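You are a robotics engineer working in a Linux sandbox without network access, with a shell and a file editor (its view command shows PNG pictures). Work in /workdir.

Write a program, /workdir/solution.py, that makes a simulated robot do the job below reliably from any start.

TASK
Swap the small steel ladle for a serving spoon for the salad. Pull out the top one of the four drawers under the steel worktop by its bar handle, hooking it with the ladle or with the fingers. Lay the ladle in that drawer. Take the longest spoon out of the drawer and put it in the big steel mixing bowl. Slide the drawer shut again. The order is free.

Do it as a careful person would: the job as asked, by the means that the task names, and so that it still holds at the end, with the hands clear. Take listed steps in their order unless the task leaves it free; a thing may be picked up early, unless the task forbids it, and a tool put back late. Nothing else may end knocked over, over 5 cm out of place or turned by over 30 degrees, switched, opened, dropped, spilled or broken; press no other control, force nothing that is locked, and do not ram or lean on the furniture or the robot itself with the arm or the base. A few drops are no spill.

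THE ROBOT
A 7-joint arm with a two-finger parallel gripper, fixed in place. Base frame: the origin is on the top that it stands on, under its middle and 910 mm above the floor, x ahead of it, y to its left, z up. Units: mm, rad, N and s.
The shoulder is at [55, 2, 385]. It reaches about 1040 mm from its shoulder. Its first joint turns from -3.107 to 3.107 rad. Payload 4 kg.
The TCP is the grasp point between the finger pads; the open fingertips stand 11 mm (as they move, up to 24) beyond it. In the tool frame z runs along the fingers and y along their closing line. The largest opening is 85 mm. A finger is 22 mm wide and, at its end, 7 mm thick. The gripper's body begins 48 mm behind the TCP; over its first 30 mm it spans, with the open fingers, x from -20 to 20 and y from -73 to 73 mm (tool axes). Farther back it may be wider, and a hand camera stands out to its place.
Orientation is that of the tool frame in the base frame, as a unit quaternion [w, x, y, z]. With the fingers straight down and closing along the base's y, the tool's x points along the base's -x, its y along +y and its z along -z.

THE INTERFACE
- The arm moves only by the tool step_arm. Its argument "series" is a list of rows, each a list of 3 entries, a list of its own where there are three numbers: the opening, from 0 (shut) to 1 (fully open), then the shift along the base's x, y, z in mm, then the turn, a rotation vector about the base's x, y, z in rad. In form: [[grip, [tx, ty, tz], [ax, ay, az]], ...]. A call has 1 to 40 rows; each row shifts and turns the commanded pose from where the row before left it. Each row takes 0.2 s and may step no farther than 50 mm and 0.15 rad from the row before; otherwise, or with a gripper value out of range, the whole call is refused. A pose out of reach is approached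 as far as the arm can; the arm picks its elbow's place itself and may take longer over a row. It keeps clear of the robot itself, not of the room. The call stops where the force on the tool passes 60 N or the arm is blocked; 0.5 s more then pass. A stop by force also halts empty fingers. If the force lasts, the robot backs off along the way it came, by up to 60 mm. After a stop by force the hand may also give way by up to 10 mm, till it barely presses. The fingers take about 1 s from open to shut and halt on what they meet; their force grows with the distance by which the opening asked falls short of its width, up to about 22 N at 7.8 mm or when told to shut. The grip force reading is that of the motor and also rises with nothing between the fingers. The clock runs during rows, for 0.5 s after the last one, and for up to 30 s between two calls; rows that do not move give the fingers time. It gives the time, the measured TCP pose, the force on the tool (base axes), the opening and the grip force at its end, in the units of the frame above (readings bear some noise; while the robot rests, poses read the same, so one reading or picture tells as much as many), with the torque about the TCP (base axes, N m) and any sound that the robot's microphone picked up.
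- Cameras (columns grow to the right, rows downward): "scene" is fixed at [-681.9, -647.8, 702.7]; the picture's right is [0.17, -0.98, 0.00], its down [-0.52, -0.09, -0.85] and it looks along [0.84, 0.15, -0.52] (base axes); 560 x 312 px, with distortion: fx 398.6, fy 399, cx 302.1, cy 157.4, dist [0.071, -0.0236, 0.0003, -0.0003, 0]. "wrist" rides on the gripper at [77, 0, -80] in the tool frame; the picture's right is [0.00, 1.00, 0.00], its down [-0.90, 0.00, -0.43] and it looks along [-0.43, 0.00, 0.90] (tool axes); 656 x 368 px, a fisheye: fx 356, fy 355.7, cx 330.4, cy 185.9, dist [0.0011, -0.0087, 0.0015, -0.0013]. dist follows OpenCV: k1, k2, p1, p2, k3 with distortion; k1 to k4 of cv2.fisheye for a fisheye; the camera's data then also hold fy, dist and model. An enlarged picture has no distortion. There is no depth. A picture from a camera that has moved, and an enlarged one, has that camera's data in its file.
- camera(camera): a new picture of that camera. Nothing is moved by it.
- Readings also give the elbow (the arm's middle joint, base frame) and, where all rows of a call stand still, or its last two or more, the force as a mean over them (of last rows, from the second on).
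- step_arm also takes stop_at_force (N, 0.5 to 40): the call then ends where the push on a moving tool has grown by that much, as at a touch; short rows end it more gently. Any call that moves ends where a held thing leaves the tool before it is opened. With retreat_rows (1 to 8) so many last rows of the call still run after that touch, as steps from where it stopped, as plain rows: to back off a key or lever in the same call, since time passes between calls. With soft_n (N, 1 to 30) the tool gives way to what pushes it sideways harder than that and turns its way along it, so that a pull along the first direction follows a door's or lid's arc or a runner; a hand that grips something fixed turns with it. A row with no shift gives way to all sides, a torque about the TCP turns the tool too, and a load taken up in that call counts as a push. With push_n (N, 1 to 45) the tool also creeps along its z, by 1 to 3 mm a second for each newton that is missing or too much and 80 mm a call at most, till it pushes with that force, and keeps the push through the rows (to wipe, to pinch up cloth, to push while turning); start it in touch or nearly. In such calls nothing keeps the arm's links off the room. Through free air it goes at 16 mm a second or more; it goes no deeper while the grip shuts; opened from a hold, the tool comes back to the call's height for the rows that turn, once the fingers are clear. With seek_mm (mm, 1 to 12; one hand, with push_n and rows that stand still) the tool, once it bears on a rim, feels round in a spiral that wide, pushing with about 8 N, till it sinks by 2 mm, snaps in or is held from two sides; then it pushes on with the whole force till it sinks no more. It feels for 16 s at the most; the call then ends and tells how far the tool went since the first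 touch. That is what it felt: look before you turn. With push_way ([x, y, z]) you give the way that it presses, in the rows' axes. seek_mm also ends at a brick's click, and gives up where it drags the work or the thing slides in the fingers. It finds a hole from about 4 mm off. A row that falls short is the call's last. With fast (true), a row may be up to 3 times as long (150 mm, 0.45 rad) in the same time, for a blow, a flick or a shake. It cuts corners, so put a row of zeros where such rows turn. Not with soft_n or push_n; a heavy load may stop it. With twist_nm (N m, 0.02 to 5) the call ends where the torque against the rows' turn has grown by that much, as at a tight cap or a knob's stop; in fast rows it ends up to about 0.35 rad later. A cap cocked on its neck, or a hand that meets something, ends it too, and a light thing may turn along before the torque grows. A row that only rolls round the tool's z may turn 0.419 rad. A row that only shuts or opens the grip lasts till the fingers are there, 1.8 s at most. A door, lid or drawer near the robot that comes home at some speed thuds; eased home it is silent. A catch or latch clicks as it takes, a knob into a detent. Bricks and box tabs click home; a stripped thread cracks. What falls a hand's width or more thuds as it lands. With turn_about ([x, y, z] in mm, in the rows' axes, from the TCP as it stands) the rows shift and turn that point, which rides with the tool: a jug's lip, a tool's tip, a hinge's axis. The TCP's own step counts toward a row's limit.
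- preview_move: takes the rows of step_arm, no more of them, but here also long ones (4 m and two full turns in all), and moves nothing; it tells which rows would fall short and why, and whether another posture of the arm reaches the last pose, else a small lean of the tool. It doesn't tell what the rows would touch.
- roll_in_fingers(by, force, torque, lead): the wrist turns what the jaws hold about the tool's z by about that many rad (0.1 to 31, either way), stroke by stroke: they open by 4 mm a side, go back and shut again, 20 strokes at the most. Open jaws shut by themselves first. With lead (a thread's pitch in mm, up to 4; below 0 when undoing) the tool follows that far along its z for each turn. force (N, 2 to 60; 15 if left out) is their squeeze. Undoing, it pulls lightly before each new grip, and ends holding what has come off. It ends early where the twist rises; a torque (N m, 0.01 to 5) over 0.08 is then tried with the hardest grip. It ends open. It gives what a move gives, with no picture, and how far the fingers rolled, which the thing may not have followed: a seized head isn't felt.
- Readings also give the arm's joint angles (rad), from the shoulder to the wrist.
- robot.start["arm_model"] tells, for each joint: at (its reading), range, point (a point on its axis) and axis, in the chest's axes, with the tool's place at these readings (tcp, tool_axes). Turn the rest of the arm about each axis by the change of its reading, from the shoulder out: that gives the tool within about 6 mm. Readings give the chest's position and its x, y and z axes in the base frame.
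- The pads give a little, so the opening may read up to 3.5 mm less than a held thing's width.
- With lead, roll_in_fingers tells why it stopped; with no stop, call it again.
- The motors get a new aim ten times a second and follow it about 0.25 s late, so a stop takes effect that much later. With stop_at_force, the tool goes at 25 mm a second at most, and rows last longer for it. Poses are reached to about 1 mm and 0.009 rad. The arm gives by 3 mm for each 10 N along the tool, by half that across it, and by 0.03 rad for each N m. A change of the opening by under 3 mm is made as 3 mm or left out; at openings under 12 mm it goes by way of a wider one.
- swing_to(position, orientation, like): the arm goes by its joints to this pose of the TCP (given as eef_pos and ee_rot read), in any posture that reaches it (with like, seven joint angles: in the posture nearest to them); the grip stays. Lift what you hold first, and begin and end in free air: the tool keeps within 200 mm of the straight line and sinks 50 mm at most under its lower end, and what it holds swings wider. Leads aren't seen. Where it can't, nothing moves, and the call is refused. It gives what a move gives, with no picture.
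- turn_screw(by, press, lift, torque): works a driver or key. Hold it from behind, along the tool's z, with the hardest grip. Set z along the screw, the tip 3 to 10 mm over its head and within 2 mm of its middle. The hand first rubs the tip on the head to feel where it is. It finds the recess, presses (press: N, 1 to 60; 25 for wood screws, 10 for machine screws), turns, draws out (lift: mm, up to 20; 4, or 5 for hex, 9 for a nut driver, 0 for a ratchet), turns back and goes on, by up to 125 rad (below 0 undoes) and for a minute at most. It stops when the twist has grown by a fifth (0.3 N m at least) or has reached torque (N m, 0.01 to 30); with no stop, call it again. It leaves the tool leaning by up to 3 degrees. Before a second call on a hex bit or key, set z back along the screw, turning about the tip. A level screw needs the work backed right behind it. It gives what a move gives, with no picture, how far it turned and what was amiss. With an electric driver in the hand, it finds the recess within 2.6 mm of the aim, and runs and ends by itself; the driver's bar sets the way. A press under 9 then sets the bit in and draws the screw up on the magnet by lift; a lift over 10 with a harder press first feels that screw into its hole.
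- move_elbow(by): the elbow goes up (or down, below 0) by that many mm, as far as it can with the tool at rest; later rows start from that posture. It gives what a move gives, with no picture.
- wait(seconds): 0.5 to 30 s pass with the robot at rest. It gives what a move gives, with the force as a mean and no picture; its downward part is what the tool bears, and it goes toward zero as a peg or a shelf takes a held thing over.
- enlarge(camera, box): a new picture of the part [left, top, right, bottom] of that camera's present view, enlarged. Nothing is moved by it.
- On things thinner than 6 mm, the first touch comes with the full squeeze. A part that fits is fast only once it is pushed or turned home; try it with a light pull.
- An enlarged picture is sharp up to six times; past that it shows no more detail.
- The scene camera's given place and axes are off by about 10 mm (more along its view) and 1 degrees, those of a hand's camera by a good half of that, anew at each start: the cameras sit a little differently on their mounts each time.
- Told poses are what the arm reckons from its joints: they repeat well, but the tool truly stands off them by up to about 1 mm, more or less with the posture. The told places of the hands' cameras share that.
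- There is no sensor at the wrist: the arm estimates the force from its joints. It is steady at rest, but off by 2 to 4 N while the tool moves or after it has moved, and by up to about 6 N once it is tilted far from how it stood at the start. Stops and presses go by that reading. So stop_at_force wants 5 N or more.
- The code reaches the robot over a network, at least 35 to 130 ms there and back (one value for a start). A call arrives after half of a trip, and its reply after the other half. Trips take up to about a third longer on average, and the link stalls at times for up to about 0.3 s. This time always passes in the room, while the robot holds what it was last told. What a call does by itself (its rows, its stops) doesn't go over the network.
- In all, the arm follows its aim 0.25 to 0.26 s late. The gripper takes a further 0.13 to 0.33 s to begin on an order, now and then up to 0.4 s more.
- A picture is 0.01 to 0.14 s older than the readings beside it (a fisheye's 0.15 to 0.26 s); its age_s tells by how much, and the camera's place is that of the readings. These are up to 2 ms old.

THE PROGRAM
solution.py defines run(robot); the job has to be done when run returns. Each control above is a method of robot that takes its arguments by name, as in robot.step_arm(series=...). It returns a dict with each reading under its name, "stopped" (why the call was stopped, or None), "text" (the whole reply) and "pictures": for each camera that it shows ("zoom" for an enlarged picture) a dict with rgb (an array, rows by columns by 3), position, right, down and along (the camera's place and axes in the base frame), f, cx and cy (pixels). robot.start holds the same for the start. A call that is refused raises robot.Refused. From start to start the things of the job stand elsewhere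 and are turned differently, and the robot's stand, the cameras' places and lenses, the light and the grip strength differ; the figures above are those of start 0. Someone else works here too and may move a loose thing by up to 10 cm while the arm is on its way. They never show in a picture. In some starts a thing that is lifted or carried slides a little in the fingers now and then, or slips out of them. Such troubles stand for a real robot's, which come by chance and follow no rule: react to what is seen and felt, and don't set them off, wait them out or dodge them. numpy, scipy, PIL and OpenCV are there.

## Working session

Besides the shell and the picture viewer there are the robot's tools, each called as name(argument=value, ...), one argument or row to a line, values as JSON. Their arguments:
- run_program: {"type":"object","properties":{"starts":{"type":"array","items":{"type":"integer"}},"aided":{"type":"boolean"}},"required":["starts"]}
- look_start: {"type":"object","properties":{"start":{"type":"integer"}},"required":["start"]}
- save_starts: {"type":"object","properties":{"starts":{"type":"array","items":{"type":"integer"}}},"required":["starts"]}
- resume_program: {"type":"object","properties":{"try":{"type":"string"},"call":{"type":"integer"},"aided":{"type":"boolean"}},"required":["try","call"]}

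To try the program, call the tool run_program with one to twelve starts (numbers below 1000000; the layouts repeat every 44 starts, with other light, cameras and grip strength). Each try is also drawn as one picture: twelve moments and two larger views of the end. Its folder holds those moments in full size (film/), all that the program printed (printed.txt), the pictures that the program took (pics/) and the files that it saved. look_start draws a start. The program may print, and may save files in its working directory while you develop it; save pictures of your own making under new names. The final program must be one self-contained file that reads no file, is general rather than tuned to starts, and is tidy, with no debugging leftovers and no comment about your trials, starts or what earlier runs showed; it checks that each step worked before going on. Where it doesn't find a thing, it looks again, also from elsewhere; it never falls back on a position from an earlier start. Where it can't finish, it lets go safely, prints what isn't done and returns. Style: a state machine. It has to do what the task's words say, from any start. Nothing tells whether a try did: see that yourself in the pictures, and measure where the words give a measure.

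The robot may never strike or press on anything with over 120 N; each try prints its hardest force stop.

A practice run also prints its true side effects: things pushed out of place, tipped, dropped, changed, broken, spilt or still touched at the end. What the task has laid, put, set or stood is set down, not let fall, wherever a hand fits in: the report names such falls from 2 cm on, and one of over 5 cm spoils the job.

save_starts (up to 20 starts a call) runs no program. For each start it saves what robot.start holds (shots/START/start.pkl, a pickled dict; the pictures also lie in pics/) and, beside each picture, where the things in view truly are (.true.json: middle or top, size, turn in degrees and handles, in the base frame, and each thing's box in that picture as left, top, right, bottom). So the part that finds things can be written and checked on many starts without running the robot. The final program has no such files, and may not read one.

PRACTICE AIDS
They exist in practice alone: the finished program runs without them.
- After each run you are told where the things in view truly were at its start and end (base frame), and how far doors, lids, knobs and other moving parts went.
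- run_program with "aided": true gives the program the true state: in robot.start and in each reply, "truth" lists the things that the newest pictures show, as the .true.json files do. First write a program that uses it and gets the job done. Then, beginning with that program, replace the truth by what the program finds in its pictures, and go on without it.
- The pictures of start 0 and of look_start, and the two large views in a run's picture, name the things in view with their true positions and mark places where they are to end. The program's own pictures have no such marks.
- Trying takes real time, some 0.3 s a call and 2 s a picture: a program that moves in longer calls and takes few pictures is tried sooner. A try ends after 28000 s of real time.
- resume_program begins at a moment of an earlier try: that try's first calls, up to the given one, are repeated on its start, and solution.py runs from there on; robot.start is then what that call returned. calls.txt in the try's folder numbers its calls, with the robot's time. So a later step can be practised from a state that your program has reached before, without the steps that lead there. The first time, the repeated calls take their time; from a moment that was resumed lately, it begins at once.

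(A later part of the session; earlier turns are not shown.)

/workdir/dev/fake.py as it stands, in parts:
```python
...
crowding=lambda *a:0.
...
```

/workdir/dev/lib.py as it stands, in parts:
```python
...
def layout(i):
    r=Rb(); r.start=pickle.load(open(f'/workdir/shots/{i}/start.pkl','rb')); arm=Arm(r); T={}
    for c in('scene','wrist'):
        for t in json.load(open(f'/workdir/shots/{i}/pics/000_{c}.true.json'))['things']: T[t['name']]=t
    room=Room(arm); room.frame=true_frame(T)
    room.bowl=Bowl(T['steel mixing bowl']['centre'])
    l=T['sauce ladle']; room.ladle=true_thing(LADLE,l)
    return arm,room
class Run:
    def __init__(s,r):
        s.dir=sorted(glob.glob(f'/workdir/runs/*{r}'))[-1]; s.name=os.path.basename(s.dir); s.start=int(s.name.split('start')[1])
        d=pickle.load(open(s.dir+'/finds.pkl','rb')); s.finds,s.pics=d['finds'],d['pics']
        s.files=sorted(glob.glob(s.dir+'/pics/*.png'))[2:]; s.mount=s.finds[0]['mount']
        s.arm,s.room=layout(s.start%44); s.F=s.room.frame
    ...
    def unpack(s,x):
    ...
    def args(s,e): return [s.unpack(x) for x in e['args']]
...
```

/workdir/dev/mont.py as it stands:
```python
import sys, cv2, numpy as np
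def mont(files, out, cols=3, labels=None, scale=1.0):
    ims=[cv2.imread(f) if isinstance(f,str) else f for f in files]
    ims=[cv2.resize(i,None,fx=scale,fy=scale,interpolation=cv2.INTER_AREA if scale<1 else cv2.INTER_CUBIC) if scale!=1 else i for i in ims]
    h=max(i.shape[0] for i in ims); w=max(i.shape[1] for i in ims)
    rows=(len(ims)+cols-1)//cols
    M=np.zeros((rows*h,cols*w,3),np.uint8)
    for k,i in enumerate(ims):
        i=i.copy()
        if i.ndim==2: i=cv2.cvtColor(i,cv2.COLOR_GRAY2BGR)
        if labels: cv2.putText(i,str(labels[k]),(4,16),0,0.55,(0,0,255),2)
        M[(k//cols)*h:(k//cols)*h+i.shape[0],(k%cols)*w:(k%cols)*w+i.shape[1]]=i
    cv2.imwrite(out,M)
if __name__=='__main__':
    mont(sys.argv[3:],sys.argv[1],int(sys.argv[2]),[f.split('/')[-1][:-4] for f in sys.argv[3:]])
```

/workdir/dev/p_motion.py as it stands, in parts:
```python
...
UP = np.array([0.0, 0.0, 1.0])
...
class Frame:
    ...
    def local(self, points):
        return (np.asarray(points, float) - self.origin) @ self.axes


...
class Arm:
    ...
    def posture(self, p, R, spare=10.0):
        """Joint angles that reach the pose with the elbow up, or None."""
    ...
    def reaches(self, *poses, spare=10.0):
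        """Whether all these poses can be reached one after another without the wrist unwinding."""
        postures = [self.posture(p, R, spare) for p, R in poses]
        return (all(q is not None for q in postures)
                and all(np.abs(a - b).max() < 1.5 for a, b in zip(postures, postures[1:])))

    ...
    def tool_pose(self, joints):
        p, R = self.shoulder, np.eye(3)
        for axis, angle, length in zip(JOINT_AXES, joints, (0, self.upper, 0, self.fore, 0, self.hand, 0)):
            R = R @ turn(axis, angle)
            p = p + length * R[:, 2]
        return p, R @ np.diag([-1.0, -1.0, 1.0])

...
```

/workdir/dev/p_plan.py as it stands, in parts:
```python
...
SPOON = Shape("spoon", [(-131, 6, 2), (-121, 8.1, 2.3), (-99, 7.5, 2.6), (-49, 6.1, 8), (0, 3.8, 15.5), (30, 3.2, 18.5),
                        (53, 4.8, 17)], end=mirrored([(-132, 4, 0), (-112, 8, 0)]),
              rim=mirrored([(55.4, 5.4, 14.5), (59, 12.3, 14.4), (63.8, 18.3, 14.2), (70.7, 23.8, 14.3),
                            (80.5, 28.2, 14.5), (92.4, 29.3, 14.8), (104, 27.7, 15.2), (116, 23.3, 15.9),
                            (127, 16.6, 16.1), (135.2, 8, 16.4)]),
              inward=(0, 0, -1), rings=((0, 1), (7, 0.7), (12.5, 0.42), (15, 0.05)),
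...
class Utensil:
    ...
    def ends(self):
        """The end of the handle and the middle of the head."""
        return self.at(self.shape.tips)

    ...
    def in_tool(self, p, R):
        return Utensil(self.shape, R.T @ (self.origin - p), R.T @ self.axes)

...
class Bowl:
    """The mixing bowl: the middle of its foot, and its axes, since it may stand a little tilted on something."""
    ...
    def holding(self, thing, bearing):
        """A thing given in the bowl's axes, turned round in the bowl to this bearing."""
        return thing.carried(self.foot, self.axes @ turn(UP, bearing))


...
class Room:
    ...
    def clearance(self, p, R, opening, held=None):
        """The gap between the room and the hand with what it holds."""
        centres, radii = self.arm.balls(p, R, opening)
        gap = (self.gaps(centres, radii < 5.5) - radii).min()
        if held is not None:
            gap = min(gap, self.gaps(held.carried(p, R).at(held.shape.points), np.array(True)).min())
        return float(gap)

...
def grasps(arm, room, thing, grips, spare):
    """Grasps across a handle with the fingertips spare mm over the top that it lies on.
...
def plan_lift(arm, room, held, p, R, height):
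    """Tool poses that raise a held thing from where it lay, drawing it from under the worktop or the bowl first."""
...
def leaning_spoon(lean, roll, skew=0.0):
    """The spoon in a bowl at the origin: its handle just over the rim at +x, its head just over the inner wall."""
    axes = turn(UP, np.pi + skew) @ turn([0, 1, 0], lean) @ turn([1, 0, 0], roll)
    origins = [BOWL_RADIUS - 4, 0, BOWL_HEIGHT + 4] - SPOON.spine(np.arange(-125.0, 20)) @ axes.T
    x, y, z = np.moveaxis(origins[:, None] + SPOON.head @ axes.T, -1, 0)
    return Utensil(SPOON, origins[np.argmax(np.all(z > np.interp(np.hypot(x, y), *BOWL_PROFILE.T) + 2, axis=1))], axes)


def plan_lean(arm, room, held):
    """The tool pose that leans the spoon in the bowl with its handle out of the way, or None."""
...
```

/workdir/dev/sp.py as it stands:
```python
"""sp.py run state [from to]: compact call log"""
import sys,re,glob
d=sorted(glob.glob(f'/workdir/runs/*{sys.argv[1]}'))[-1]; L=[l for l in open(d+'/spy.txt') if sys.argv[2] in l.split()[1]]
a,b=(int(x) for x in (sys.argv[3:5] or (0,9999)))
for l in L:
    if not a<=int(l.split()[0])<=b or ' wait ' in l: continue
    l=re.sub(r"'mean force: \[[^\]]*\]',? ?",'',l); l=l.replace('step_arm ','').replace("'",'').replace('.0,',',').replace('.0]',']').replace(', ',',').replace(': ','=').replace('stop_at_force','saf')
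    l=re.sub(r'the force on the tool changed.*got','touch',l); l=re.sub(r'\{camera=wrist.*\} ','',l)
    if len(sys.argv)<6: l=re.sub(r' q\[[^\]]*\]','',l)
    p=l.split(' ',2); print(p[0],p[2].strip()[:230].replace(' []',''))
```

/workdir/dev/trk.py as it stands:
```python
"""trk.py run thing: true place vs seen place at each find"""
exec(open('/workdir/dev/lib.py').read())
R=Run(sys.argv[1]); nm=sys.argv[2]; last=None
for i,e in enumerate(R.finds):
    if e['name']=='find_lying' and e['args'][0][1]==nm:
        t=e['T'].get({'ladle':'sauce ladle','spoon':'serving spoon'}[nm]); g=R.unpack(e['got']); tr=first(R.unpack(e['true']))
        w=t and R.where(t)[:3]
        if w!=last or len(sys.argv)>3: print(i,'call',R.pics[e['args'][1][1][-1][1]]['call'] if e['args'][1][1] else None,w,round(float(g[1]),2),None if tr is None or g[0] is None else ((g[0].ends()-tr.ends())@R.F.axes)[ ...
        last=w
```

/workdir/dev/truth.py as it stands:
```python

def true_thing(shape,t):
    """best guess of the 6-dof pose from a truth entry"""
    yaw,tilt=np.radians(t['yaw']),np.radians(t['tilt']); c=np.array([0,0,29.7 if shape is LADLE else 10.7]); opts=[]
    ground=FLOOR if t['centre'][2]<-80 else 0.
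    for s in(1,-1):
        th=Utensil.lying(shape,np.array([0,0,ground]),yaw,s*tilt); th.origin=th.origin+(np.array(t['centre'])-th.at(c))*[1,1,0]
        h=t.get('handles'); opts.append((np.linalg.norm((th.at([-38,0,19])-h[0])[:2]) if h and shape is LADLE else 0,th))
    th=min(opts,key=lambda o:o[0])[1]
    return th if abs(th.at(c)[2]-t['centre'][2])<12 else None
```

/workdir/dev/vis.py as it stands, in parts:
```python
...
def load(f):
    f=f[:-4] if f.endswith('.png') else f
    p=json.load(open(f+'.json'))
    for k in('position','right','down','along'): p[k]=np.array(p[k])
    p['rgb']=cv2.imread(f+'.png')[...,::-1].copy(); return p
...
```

View /workdir/dev/m.png

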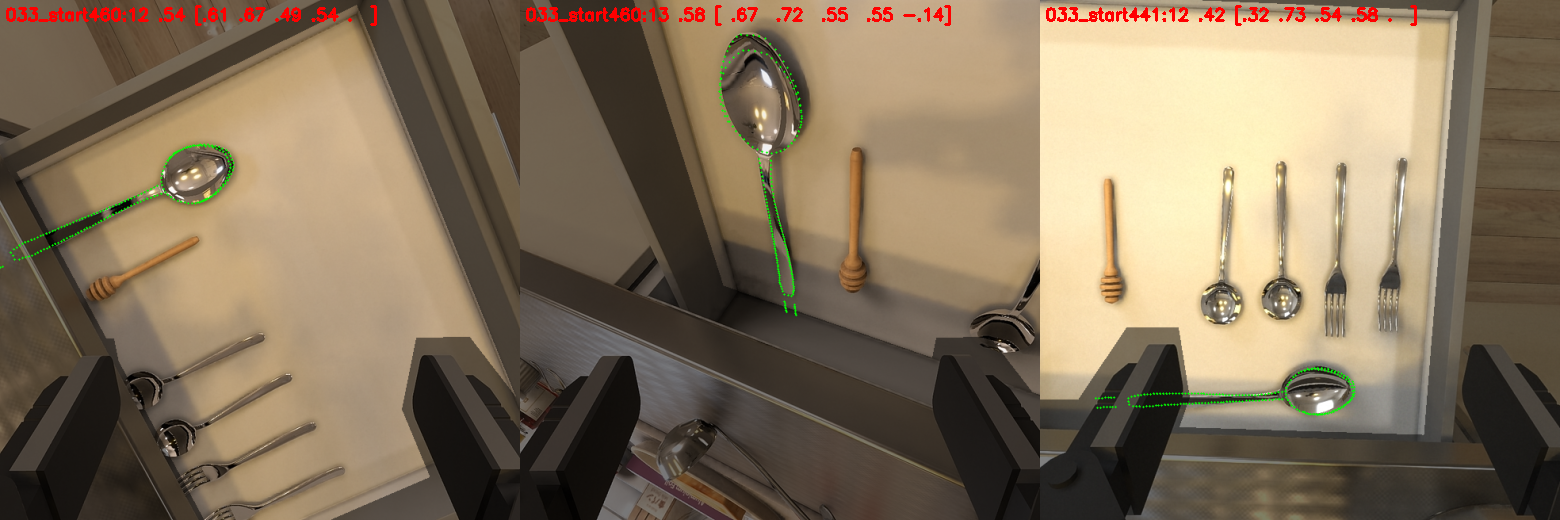

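```bash
cd /workdir; export OMP_NUM_THREADS=1; ls runs | awk -F'start' '($2%44)==20' | tr '\n' ' '; cat > /tmp/a.py <<'E'
exec(open('/workdir/dev/lib.py').read())
R=Run('033_start460')
for idx in (13,14,15):
    e=R.finds[idx]; R.mount=e['mount']; A=R.args(e); room=A[2]; arm=R.arm; th=R.unpack(e['got'])[0]; F=room.frame
    print(idx,'pulled',room.pulled,F.local(th.origin).round(),[round(crowding(A[1],th,u),2) for u in SPOON.grips])
    G=list(itertools.islice(grasps(arm,room,th,[(u,.4*abs(u-12)) for u in SPOON.grips],1.5),100)); print(len(G))
    for p,Rr in G[:8]:
        held=th.in_tool(p,Rr); l=plan_lift(arm,room,held,p,Rr,170)
        print(F.local(p).round(),(Rr[:,2]@F.axes).round(2),(Rr[:,0]@F.axes).round(1),round(room.clearance(p,Rr,36),1),l is not None,plan_lean(arm,room,held) is not None)
E
timeout 500 python /tmp/a.py; timeout 100 python dev/fake.py "[20]"; python dev/trk.py 033_start460 spoon | head
```

```text
022_start108 025_start152 033_start460 13 pulled 402.3517614093504 [ 179.  -12. -150.] [np.float64(0.0), np.float64(0.04), np.float64(0.0), np.float64(0.02), np.float64(0.0), np.float64(0.26)]
32
[ 173.  -40. -121.] [ 0.41  0.06 -0.91] [ 0.  -1.  -0.1] 10.9 True False
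[ 173.  -41. -121.] [ 0.41  0.13 -0.9 ] [ 0.  -1.  -0.1] 18.1 True False
[ 172.  -40. -121.] [ 0.47  0.06 -0.88] [ 0.  -1.  -0.1] 11.0 True False
[ 171.  -27. -120.] [ 0.46  0.2  -0.86] [ 0.1 -1.  -0.2] 10.0 True False
[ 172.  -41. -120.] [ 0.47  0.13 -0.87] [ 0.  -1.  -0.1] 18.2 True False
[ 171.  -28. -120.] [ 0.46  0.27 -0.85] [ 0.1 -1.  -0.2] 17.8 True False
[ 172.  -42. -120.] [ 0.46  0.2  -0.86] [ 0.1 -1.  -0.2] 25.6 True False
[ 171.  -40. -121.] [ 0.53  0.06 -0.85] [ 0.  -1.  -0.1] 10.9 True False
14 pulled 402.3517614093504 [ 159.  -15. -149.] [np.float64(0.0), np.float64(0.01), np.float64(0.0), np.float64(0.0), np.float64(0.0), np.float64(0.21)]
74
[ 147.  -42. -122.] [ 0.28  0.03 -0.96] [-0.1 -1.  -0.1] 8.7 True False
[ 147.  -43. -121.] [ 0.29  0.09 -0.95] [-0.1 -1.  -0.1] 15.7 True False
[ 146.  -43. -121.] [ 0.36  0.08 -0.93] [-0.1 -1.  -0.1] 14.7 True False
[ 148.  -29. -121.] [ 0.37  0.22 -0.9 ] [-0.1 -1.  -0.3] 14.0 True False
[ 146.  -44. -121.] [ 0.36  0.15 -0.92] [-0.1 -1.  -0.2] 21.9 True False
[ 148.  -30. -121.] [ 0.37  0.29 -0.88] [-0.  -0.9 -0.3] 21.6 True False
[ 145.  -45. -121.] [ 0.37  0.22 -0.9 ] [-0.1 -1.  -0.3] 29.4 True False
[ 145.  -43. -121.] [ 0.42  0.07 -0.9 ] [-0.1 -1.  -0.1] 13.7 True False
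15 pulled 402.3517614093504 [ 135.  -16. -149.] [np.float64(0.48), np.float64(0.06), np.float64(0.39), np.float64(0.28), np.float64(0.03), np.float64(0.16)]
100
[ 118.  -46. -121.] [ 0.37  0.37 -0.85] [0.1 0.9 0.5] 8.5 True False
[ 120.  -42. -122.] [ 0.24  0.07 -0.97] [-0.3 -1.  -0.1] 12.4 True False
[ 124.  -29. -122.] [ 0.27  0.2  -0.94] [-0.2 -0.9 -0.3] 11.5 True False
[ 117.  -47. -121.] [ 0.44  0.42 -0.8 ] [0.1 0.9 0.5] 14.9 True False
[ 120.  -43. -122.] [ 0.26  0.14 -0.96] [-0.3 -0.9 -0.2] 19.3 True False
[ 124.  -29. -122.] [ 0.29  0.27 -0.92] [-0.2 -0.9 -0.3] 18.8 True False
[ 120.  -43. -122.] [ 0.27  0.2  -0.94] [-0.2 -0.9 -0.3] 26.3 True False
[ 119.  -42. -121.] [ 0.3   0.05 -0.95] [-0.3 -1.  -0.1] 10.4 True False
20 ['Done.'] [] 990 8
12 call 78 ([179, -18, -139], -92, 0) 0.54 [[-2.0, 0.0], [-2.0, 0.0]]
14 call 98 ([156, -20, -138], -99, 17) 0.53 [[-1.0, 3.0], [-1.0, 3.0]]
15 call 113 ([133, -19, -138], -107, 17) 0.6 [[-0.0, 2.0], [-2.0, 2.0]]
```

```bash
cd /workdir; export OMP_NUM_THREADS=1; cat > /tmp/a.py <<'E'
exec(open('/workdir/dev/lib.py').read())
R=Run('033_start460')
e=R.finds[13]; R.mount=e['mount']; A=R.args(e); room=A[2]; arm=R.arm; th=R.unpack(e['got'])[0]; F=room.frame
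print('bowl',room.bowl.foot.round(1),room.bowl.top.round(1),F.local(room.bowl.top).round(),'ladle',F.local(room.ladle.origin).round(), 'frame',F.origin,F.y)
G=list(itertools.islice(grasps(arm,room,th,[(u,.4*abs(u-12)) for u in SPOON.grips],1.5),100))
for p,Rr in G[:1]+G[3:4]:
    held=th.in_tool(p,Rr); print('held',held.origin.round(),held.axes.round(2).tolist())
    for lean,roll in ((.67,0),(.67,.35),(.67,-.35)):
      out=[]
      for b in np.arange(0,6.28,.175):
        goal=room.bowl.holding(leaning_spoon(lean,roll),b); p2,R2=held.tool_pose(goal); j=arm.posture(p2,R2,spare=4); end=goal.ends()[0]
        if j is None: out.append('j'); continue
        if F.local(end)[1]>370: out.append('d'); continue
        if not arm.reaches((p2+160*UP,R2),(p2,R2),(p2-110*R2[:,2],R2),spare=4): out.append('r'); continue
        out.append(str([int(room.clearance(p2-k*R2[:,2],R2,30)) for k in (0,50,110)]).replace(' ',''))
      print(lean,roll,' '.join(out))
for b in (Bowl([520,-10]),room.bowl):
    room.bowl=b; print([plan_lean(arm,room,th.in_tool(*g)) is not None for g in G])
E
timeout 500 python /tmp/a.py
```

```text
bowl [ 5.173e+02 -1.150e+01  5.000e-01] [518.9 -11.5 125.5] [-130.  158.  126.] ladle [143. 193.  -0.] frame [ 648.93245733 -169.84157014    0.        ] [0.00138377 0.99999904 0.        ]
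held [-27.   7.  31.] [[1.0, 0.03, -0.06], [0.0, -0.93, -0.37], [-0.07, 0.36, -0.93]]
0.67 0 r j j j j j r [-6,0,35] [-6,0,35] [-6,0,35] [-6,0,35] [-6,0,35] [-6,0,35] [-6,0,35] [-6,0,35] [-6,0,35] [-6,0,35] r r r r r r r r r [-6,0,6] [-6,-10,-10] [-6,-29,-27] [-9,-40,-32] [-14,-42,-31] [-14,-41,-30] [-7,-36,-29] [-6,-23,-20] [-6,-1,-1] [-6,0,20]
0.67 0.35 [-27,-60,-62] [-9,-33,-57] r j j j j j j r [-9,-4,4] [-9,-4,4] [-9,-4,4] [-9,-4,4] [-9,-4,4] [-9,-4,4] [-9,-4,4] [-9,-4,4] r r r j j j j j j r r r [-30,-69,-73] [-48,-89,-84] [-58,-93,-84] [-61,-92,-83] [-56,-92,-82] [-44,-81,-82]
0.67 -0.35 j j j r [3,-3,53] [3,-3,53] [3,-3,53] [3,-3,53] [3,-3,53] [3,-3,53] [3,-3,53] [3,-3,53] [3,-3,53] [3,-3,53] [3,-3,53] [3,-3,53] r r r r r [3,-3,53] [3,-3,53] [3,-3,37] [3,-3,18] [3,-3,6] [3,-5,0] [3,-7,-1] [3,-5,0] [3,-3,6] [3,-3,18] [3,-3,36] [3,-3,53] j j j
held [-9.  7. 32.] [[0.98, 0.09, -0.19], [0.0, -0.9, -0.43], [-0.21, 0.42, -0.88]]
0.67 0 r j j j j j r r [-5,-12,24] [-5,-12,24] [-5,-12,24] [-5,-12,24] [-5,-12,24] [-5,-12,24] [-5,-12,24] [-5,-12,24] r r r r j j j j r r r [-5,-30,-45] [-15,-54,-58] [-29,-70,-67] [-37,-76,-67] [-37,-76,-66] [-31,-70,-66] [-18,-53,-57] [-5,-30,-40] [-5,-12,-30]
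0.67 0.35 [-45,-75,-105] [-26,-48,-77] r j j j j j j r [-14,-6,-5] [-14,-6,-5] [-14,-6,-5] [-14,-6,-5] [-14,-6,-5] [-14,-6,-5] [-14,-6,-5] r r j j j j j j j j j j r r [-65,-110,-115] [-76,-122,-124] [-79,-123,-124] [-73,-115,-120] [-59,-98,-105]
0.67 -0.35 j j j j r [8,-6,40] [8,-6,40] [8,-6,40] [8,-6,40] [8,-6,40] [8,-6,40] [8,-6,40] [8,-6,40] [8,-6,40] [8,-6,40] r r r r r r r r [8,-6,9] [8,-6,-9] [8,-21,-23] [0,-36,-35] [-7,-44,-37] [-8,-45,-37] [-3,-39,-36] [7,-26,-26] [8,-7,-8] [8,-6,6] r j j
[False, False, False, False, False, False, False, False, False, False, False, False, False, False, False, False, False, False, False, False, False, False, False, False, False, False, False, False, False, False, False, False]
[False, False, False, False, False, False, False, False, False, False, False, False, False, False, False, False, False, False, False, False, False, False, False, False, False, False, False, False, False, False, False, False]
```

```bash
cd /workdir; export OMP_NUM_THREADS=1; cat > /tmp/a.py <<'E'
exec(open('/workdir/dev/lib.py').read())
for lean in (.45,.5,.55,.6,.67,.78): 
    s=leaning_spoon(lean,0); print(lean,'origin',s.origin.round(),'ends',s.ends().round().tolist())
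R=Run('033_start460')
e=R.finds[13]; R.mount=e['mount']; A=R.args(e); room=A[2]; arm=R.arm; th=R.unpack(e['got'])[0]; F=room.frame
G=list(itertools.islice(grasps(arm,room,th,[(u,.4*abs(u-12)) for u in SPOON.grips],1.5),100))
for p,Rr in G[:1]+G[3:4]:
    held=th.in_tool(p,Rr)
    for lean in (.5,.55,.6,.67):
      out=[]
      for roll in (0,-.17,-.35,-.5):
        goal=room.bowl.holding(leaning_spoon(lean,roll),.175*12); p2,R2=held.tool_pose(goal)
        out.append([int(room.clearance(p2-k*R2[:,2],R2,30)) for k in (0,25,50,110)])
      print(lean,out)
import collections
T=[]
for d in sorted(glob.glob('/workdir/runs/03[03]*')+glob.glob('/workdir/runs/027*')):
    D=pickle.load(open(d+'/finds.pkl','rb')); t=D['pics'][-1]['T'].get('serving spoon'); b=D['pics'][-1]['T']['steel mixing bowl']
    if t and t['centre'][2]>0: T.append((t['tilt'],int(t['centre'][2]),int(np.hypot(*np.subtract(t['centre'],b['centre'])[:2]))))
print(sorted(T))
for r in ('022_start108','025_start152'):
    os.system(f"python dev/sp.py {r} take_spoon | grep -v 'swing_to\\|enlarge' | cut -c1-100 | tail -7; python dev/trk.py {r} spoon")
E
timeout 500 python /tmp/a.py
```

```text
97 {saf=8,n=14,d=[21,-1,-55],g=0.42} -> t239.8 [824.6,-211.3,-119.8] F[-0.7,-1.1,1.3] o35.5
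98 {n=1,d=[0,0,0],g=0.32} -> t241.1 [824.1,-210.7,-120.9] F[-0.5,-0.2,-0.6] o26.9
99 {n=3,d=[0,-1,1],g=0.32} -> t242.3 [824.8,-211.9,-119.7] F[-0.4,1.7,1.2] o26.9
100 {saf=8,n=3,d=[-0,1,-1],g=0.32} -> t243.5 [824.7,-210.2,-120.7] F[-0.2,0.6,-0.3] o26.9
101 {n=1,d=[0,0,0],g=0.0} -> t244.9 [824.9,-210.1,-120.8] F[1.1,0.5,-0.2] o8.6
102 {n=7,d=[-0,-0,34],g=0.0} -> t246.9 [824.6,-210.6,-86.5] F[0.8,-1.7,0] o8.6
103 {n=17,d=[0,-100,257],g=0.0} -> t250.9 [824.3,-310.5,169.7] F[-0.2,-0.6,-1.6] o8.6
12 call 64 ([179, -19, -139], -92, 0) 0.52 [[1.0, 6.0], [-4.0, 7.0]]
85 {saf=8,n=14,d=[20,0,-55],g=0.42} -> t196.0 [821.7,-213,-120.7] F[-0.6,-0.4,-0.6] o36.1
86 {n=1,d=[0,0,0],g=0.32} -> t197.0 [821.7,-213,-120.8] F[-0.6,-0.5,-0.8] o27.4
87 {n=3,d=[0,0,0],g=0.32} -> t198.2 [821.8,-213,-120.7] F[-0.5,-0.5,-0.8] o27.4
88 {saf=8,n=3,d=[0,0,-0],g=0.32} -> t199.5 [821.8,-213,-120.9] F[-0.9,-1,-1.1] o27.0
89 {n=1,d=[0,0,0],g=0.0} -> t200.9 [821.7,-213,-121] F[-1,-1.1,-1.1] o8.7
90 {n=7,d=[0,0,34],g=0.0} -> t202.8 [822.2,-212.7,-86.7] F[-0.4,-0.9,-0.9] o8.7
91 {n=17,d=[-0,-100,257],g=0.0} -> t206.8 [821.8,-314.1,169.8] F[-0.9,-1.1,-0.7] o8.7
12 call 77 ([179, -20, -139], -92, 0) 0.66 [[-6.0, -0.0], [-4.0, -0.0]]
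0.45 origin [36.  0. 83.] ends [[153.0, -0.0, 142.0], [-56.0, 0.0, 55.0]]
0.5 origin [41.  0. 80.] ends [[155.0, -0.0, 145.0], [-50.0, 0.0, 48.0]]
0.55 origin [47.  0. 78.] ends [[158.0, -0.0, 148.0], [-42.0, 0.0, 41.0]]
0.6 origin [55.  0. 77.] ends [[162.0, -0.0, 152.0], [-32.0, 0.0, 35.0]]
0.67 origin [68.  0. 77.] ends [[169.0, -0.0, 160.0], [-16.0, 0.0, 30.0]]
0.78 origin [97.  0. 89.] ends [[188.0, -0.0, 183.0], [18.0, 0.0, 33.0]]
0.5 [[-6, 3, 27, 54], [-6, 6, 30, 68], [-4, 8, 32, 75], [-5, 6, 31, 68]]
0.55 [[-6, -3, 18, 48], [-6, -5, 19, 63], [-4, -2, 21, 72], [-6, -4, 20, 65]]
0.6 [[-3, -2, 9, 42], [-6, -4, 8, 58], [-6, -6, 9, 68], [-5, -6, 9, 61]]
0.67 [[-6, -5, 0, 35], [-1, -6, -5, 53], [3, -4, -3, 53], [3, -5, -3, 53]]
0.5 [[-4, -6, 15, 44], [-4, -6, 16, 60], [-5, -3, 18, 71], [-4, -3, 18, 71]]
0.55 [[-3, -5, 8, 36], [-6, -5, 7, 53], [-5, -6, 7, 64], [-5, -6, 7, 64]]
0.6 [[-9, -5, -2, 30], [-5, -6, -1, 47], [-1, -5, -2, 56], [-1, -6, -3, 56]]
0.67 [[-5, -8, -12, 24], [2, -3, -3, 42], [8, -6, -6, 40], [10, -4, -6, 39]]
[(38, 83, 55), (38, 83, 56), (38, 83, 57), (38, 83, 57), (38, 83, 57), (38, 83, 57), (38, 83, 59), (38, 84, 57), (38, 84, 58), (38, 84, 58), (38, 84, 59), (38, 84, 60), (38, 85, 61), (39, 83, 55), (39, 84, 58), (39, 85, 61), (39, 85, 61), (39, 85, 61), (39, 85, 62), (39, 85, 62), (39, 85, 62), (39, 85, 63), (39, 86, 63), (39, 86, 64), (39, 86, 64), (40, 86, 65), (40, 86, 65), (40, 86, 65), (40, 86, 65), (40, 87, 67), (40, 87, 69), (40, 88, 70), (40, 90, 60), (44, 94, 59)]
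```

```bash
cd /workdir; ls; ls dev; wc -l dev/p_*.py; cat dev/build.sh
```

```text
dev
pics
runs
shots
solution.py
start0
R12
R8
aid1.py
base.py
build.sh
chk.py
collect.py
edit.py
elb.py
ev.py
ev2.sh
evl.py
fake.py
grip_test.py
head.txt
kf.py
lib.py
m.png
m1.png
m2.png
m3.png
mc.py
mkresume.py
mont.py
mv.py
overview.py
p_job.py
p_job_v3.py
p_job_v4.py
p_job_v5.py
p_motion.py
p_motion_v3.py
p_motion_v5.py
p_plan.py
p_plan_old.py
p_plan_v2.py
p_plan_v3.py
p_plan_v4.py
p_plan_v5.py
p_see.py
p_see_v1.py
p_see_v3.py
p_see_v4.py
p_see_v5.py
probe.py
probe2.py
rep.py
resume_fetch.py
samples.py
seeit.py
seeit2.py
show.py
slips.py
sp.py
spy.py
t1.py
t2.py
t3.py
t_plan.py
t_pull.py
trk.py
truth.py
vis.py
wrap.py
   495 dev/p_job.py
   431 dev/p_job_v3.py
   474 dev/p_job_v4.py
   483 dev/p_job_v5.py
   273 dev/p_motion.py
   261 dev/p_motion_v3.py
   273 dev/p_motion_v5.py
   436 dev/p_plan.py
   129 dev/p_plan_old.py
   293 dev/p_plan_v2.py
   354 dev/p_plan_v3.py
   407 dev/p_plan_v4.py
   433 dev/p_plan_v5.py
   472 dev/p_see.py
   390 dev/p_see_v1.py
   415 dev/p_see_v3.py
   445 dev/p_see_v4.py
   455 dev/p_see_v5.py
  6919 total
#!/bin/bash
# usage: build.sh truth|shadow|real|final
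cd /workdir
if [ "$1" = final ]; then cat dev/head.txt dev/p_motion.py dev/p_plan.py dev/p_see.py dev/p_job.py | grep -v '^ *NOTE' > solution.py
else (cat dev/p_motion.py dev/p_plan.py dev/p_see.py dev/p_job.py; echo "MODE='$1'"; cat dev/truth.py dev/wrap.py) > solution.py; fi
python -c "compile(open('solution.py').read(),'s','exec')"
```

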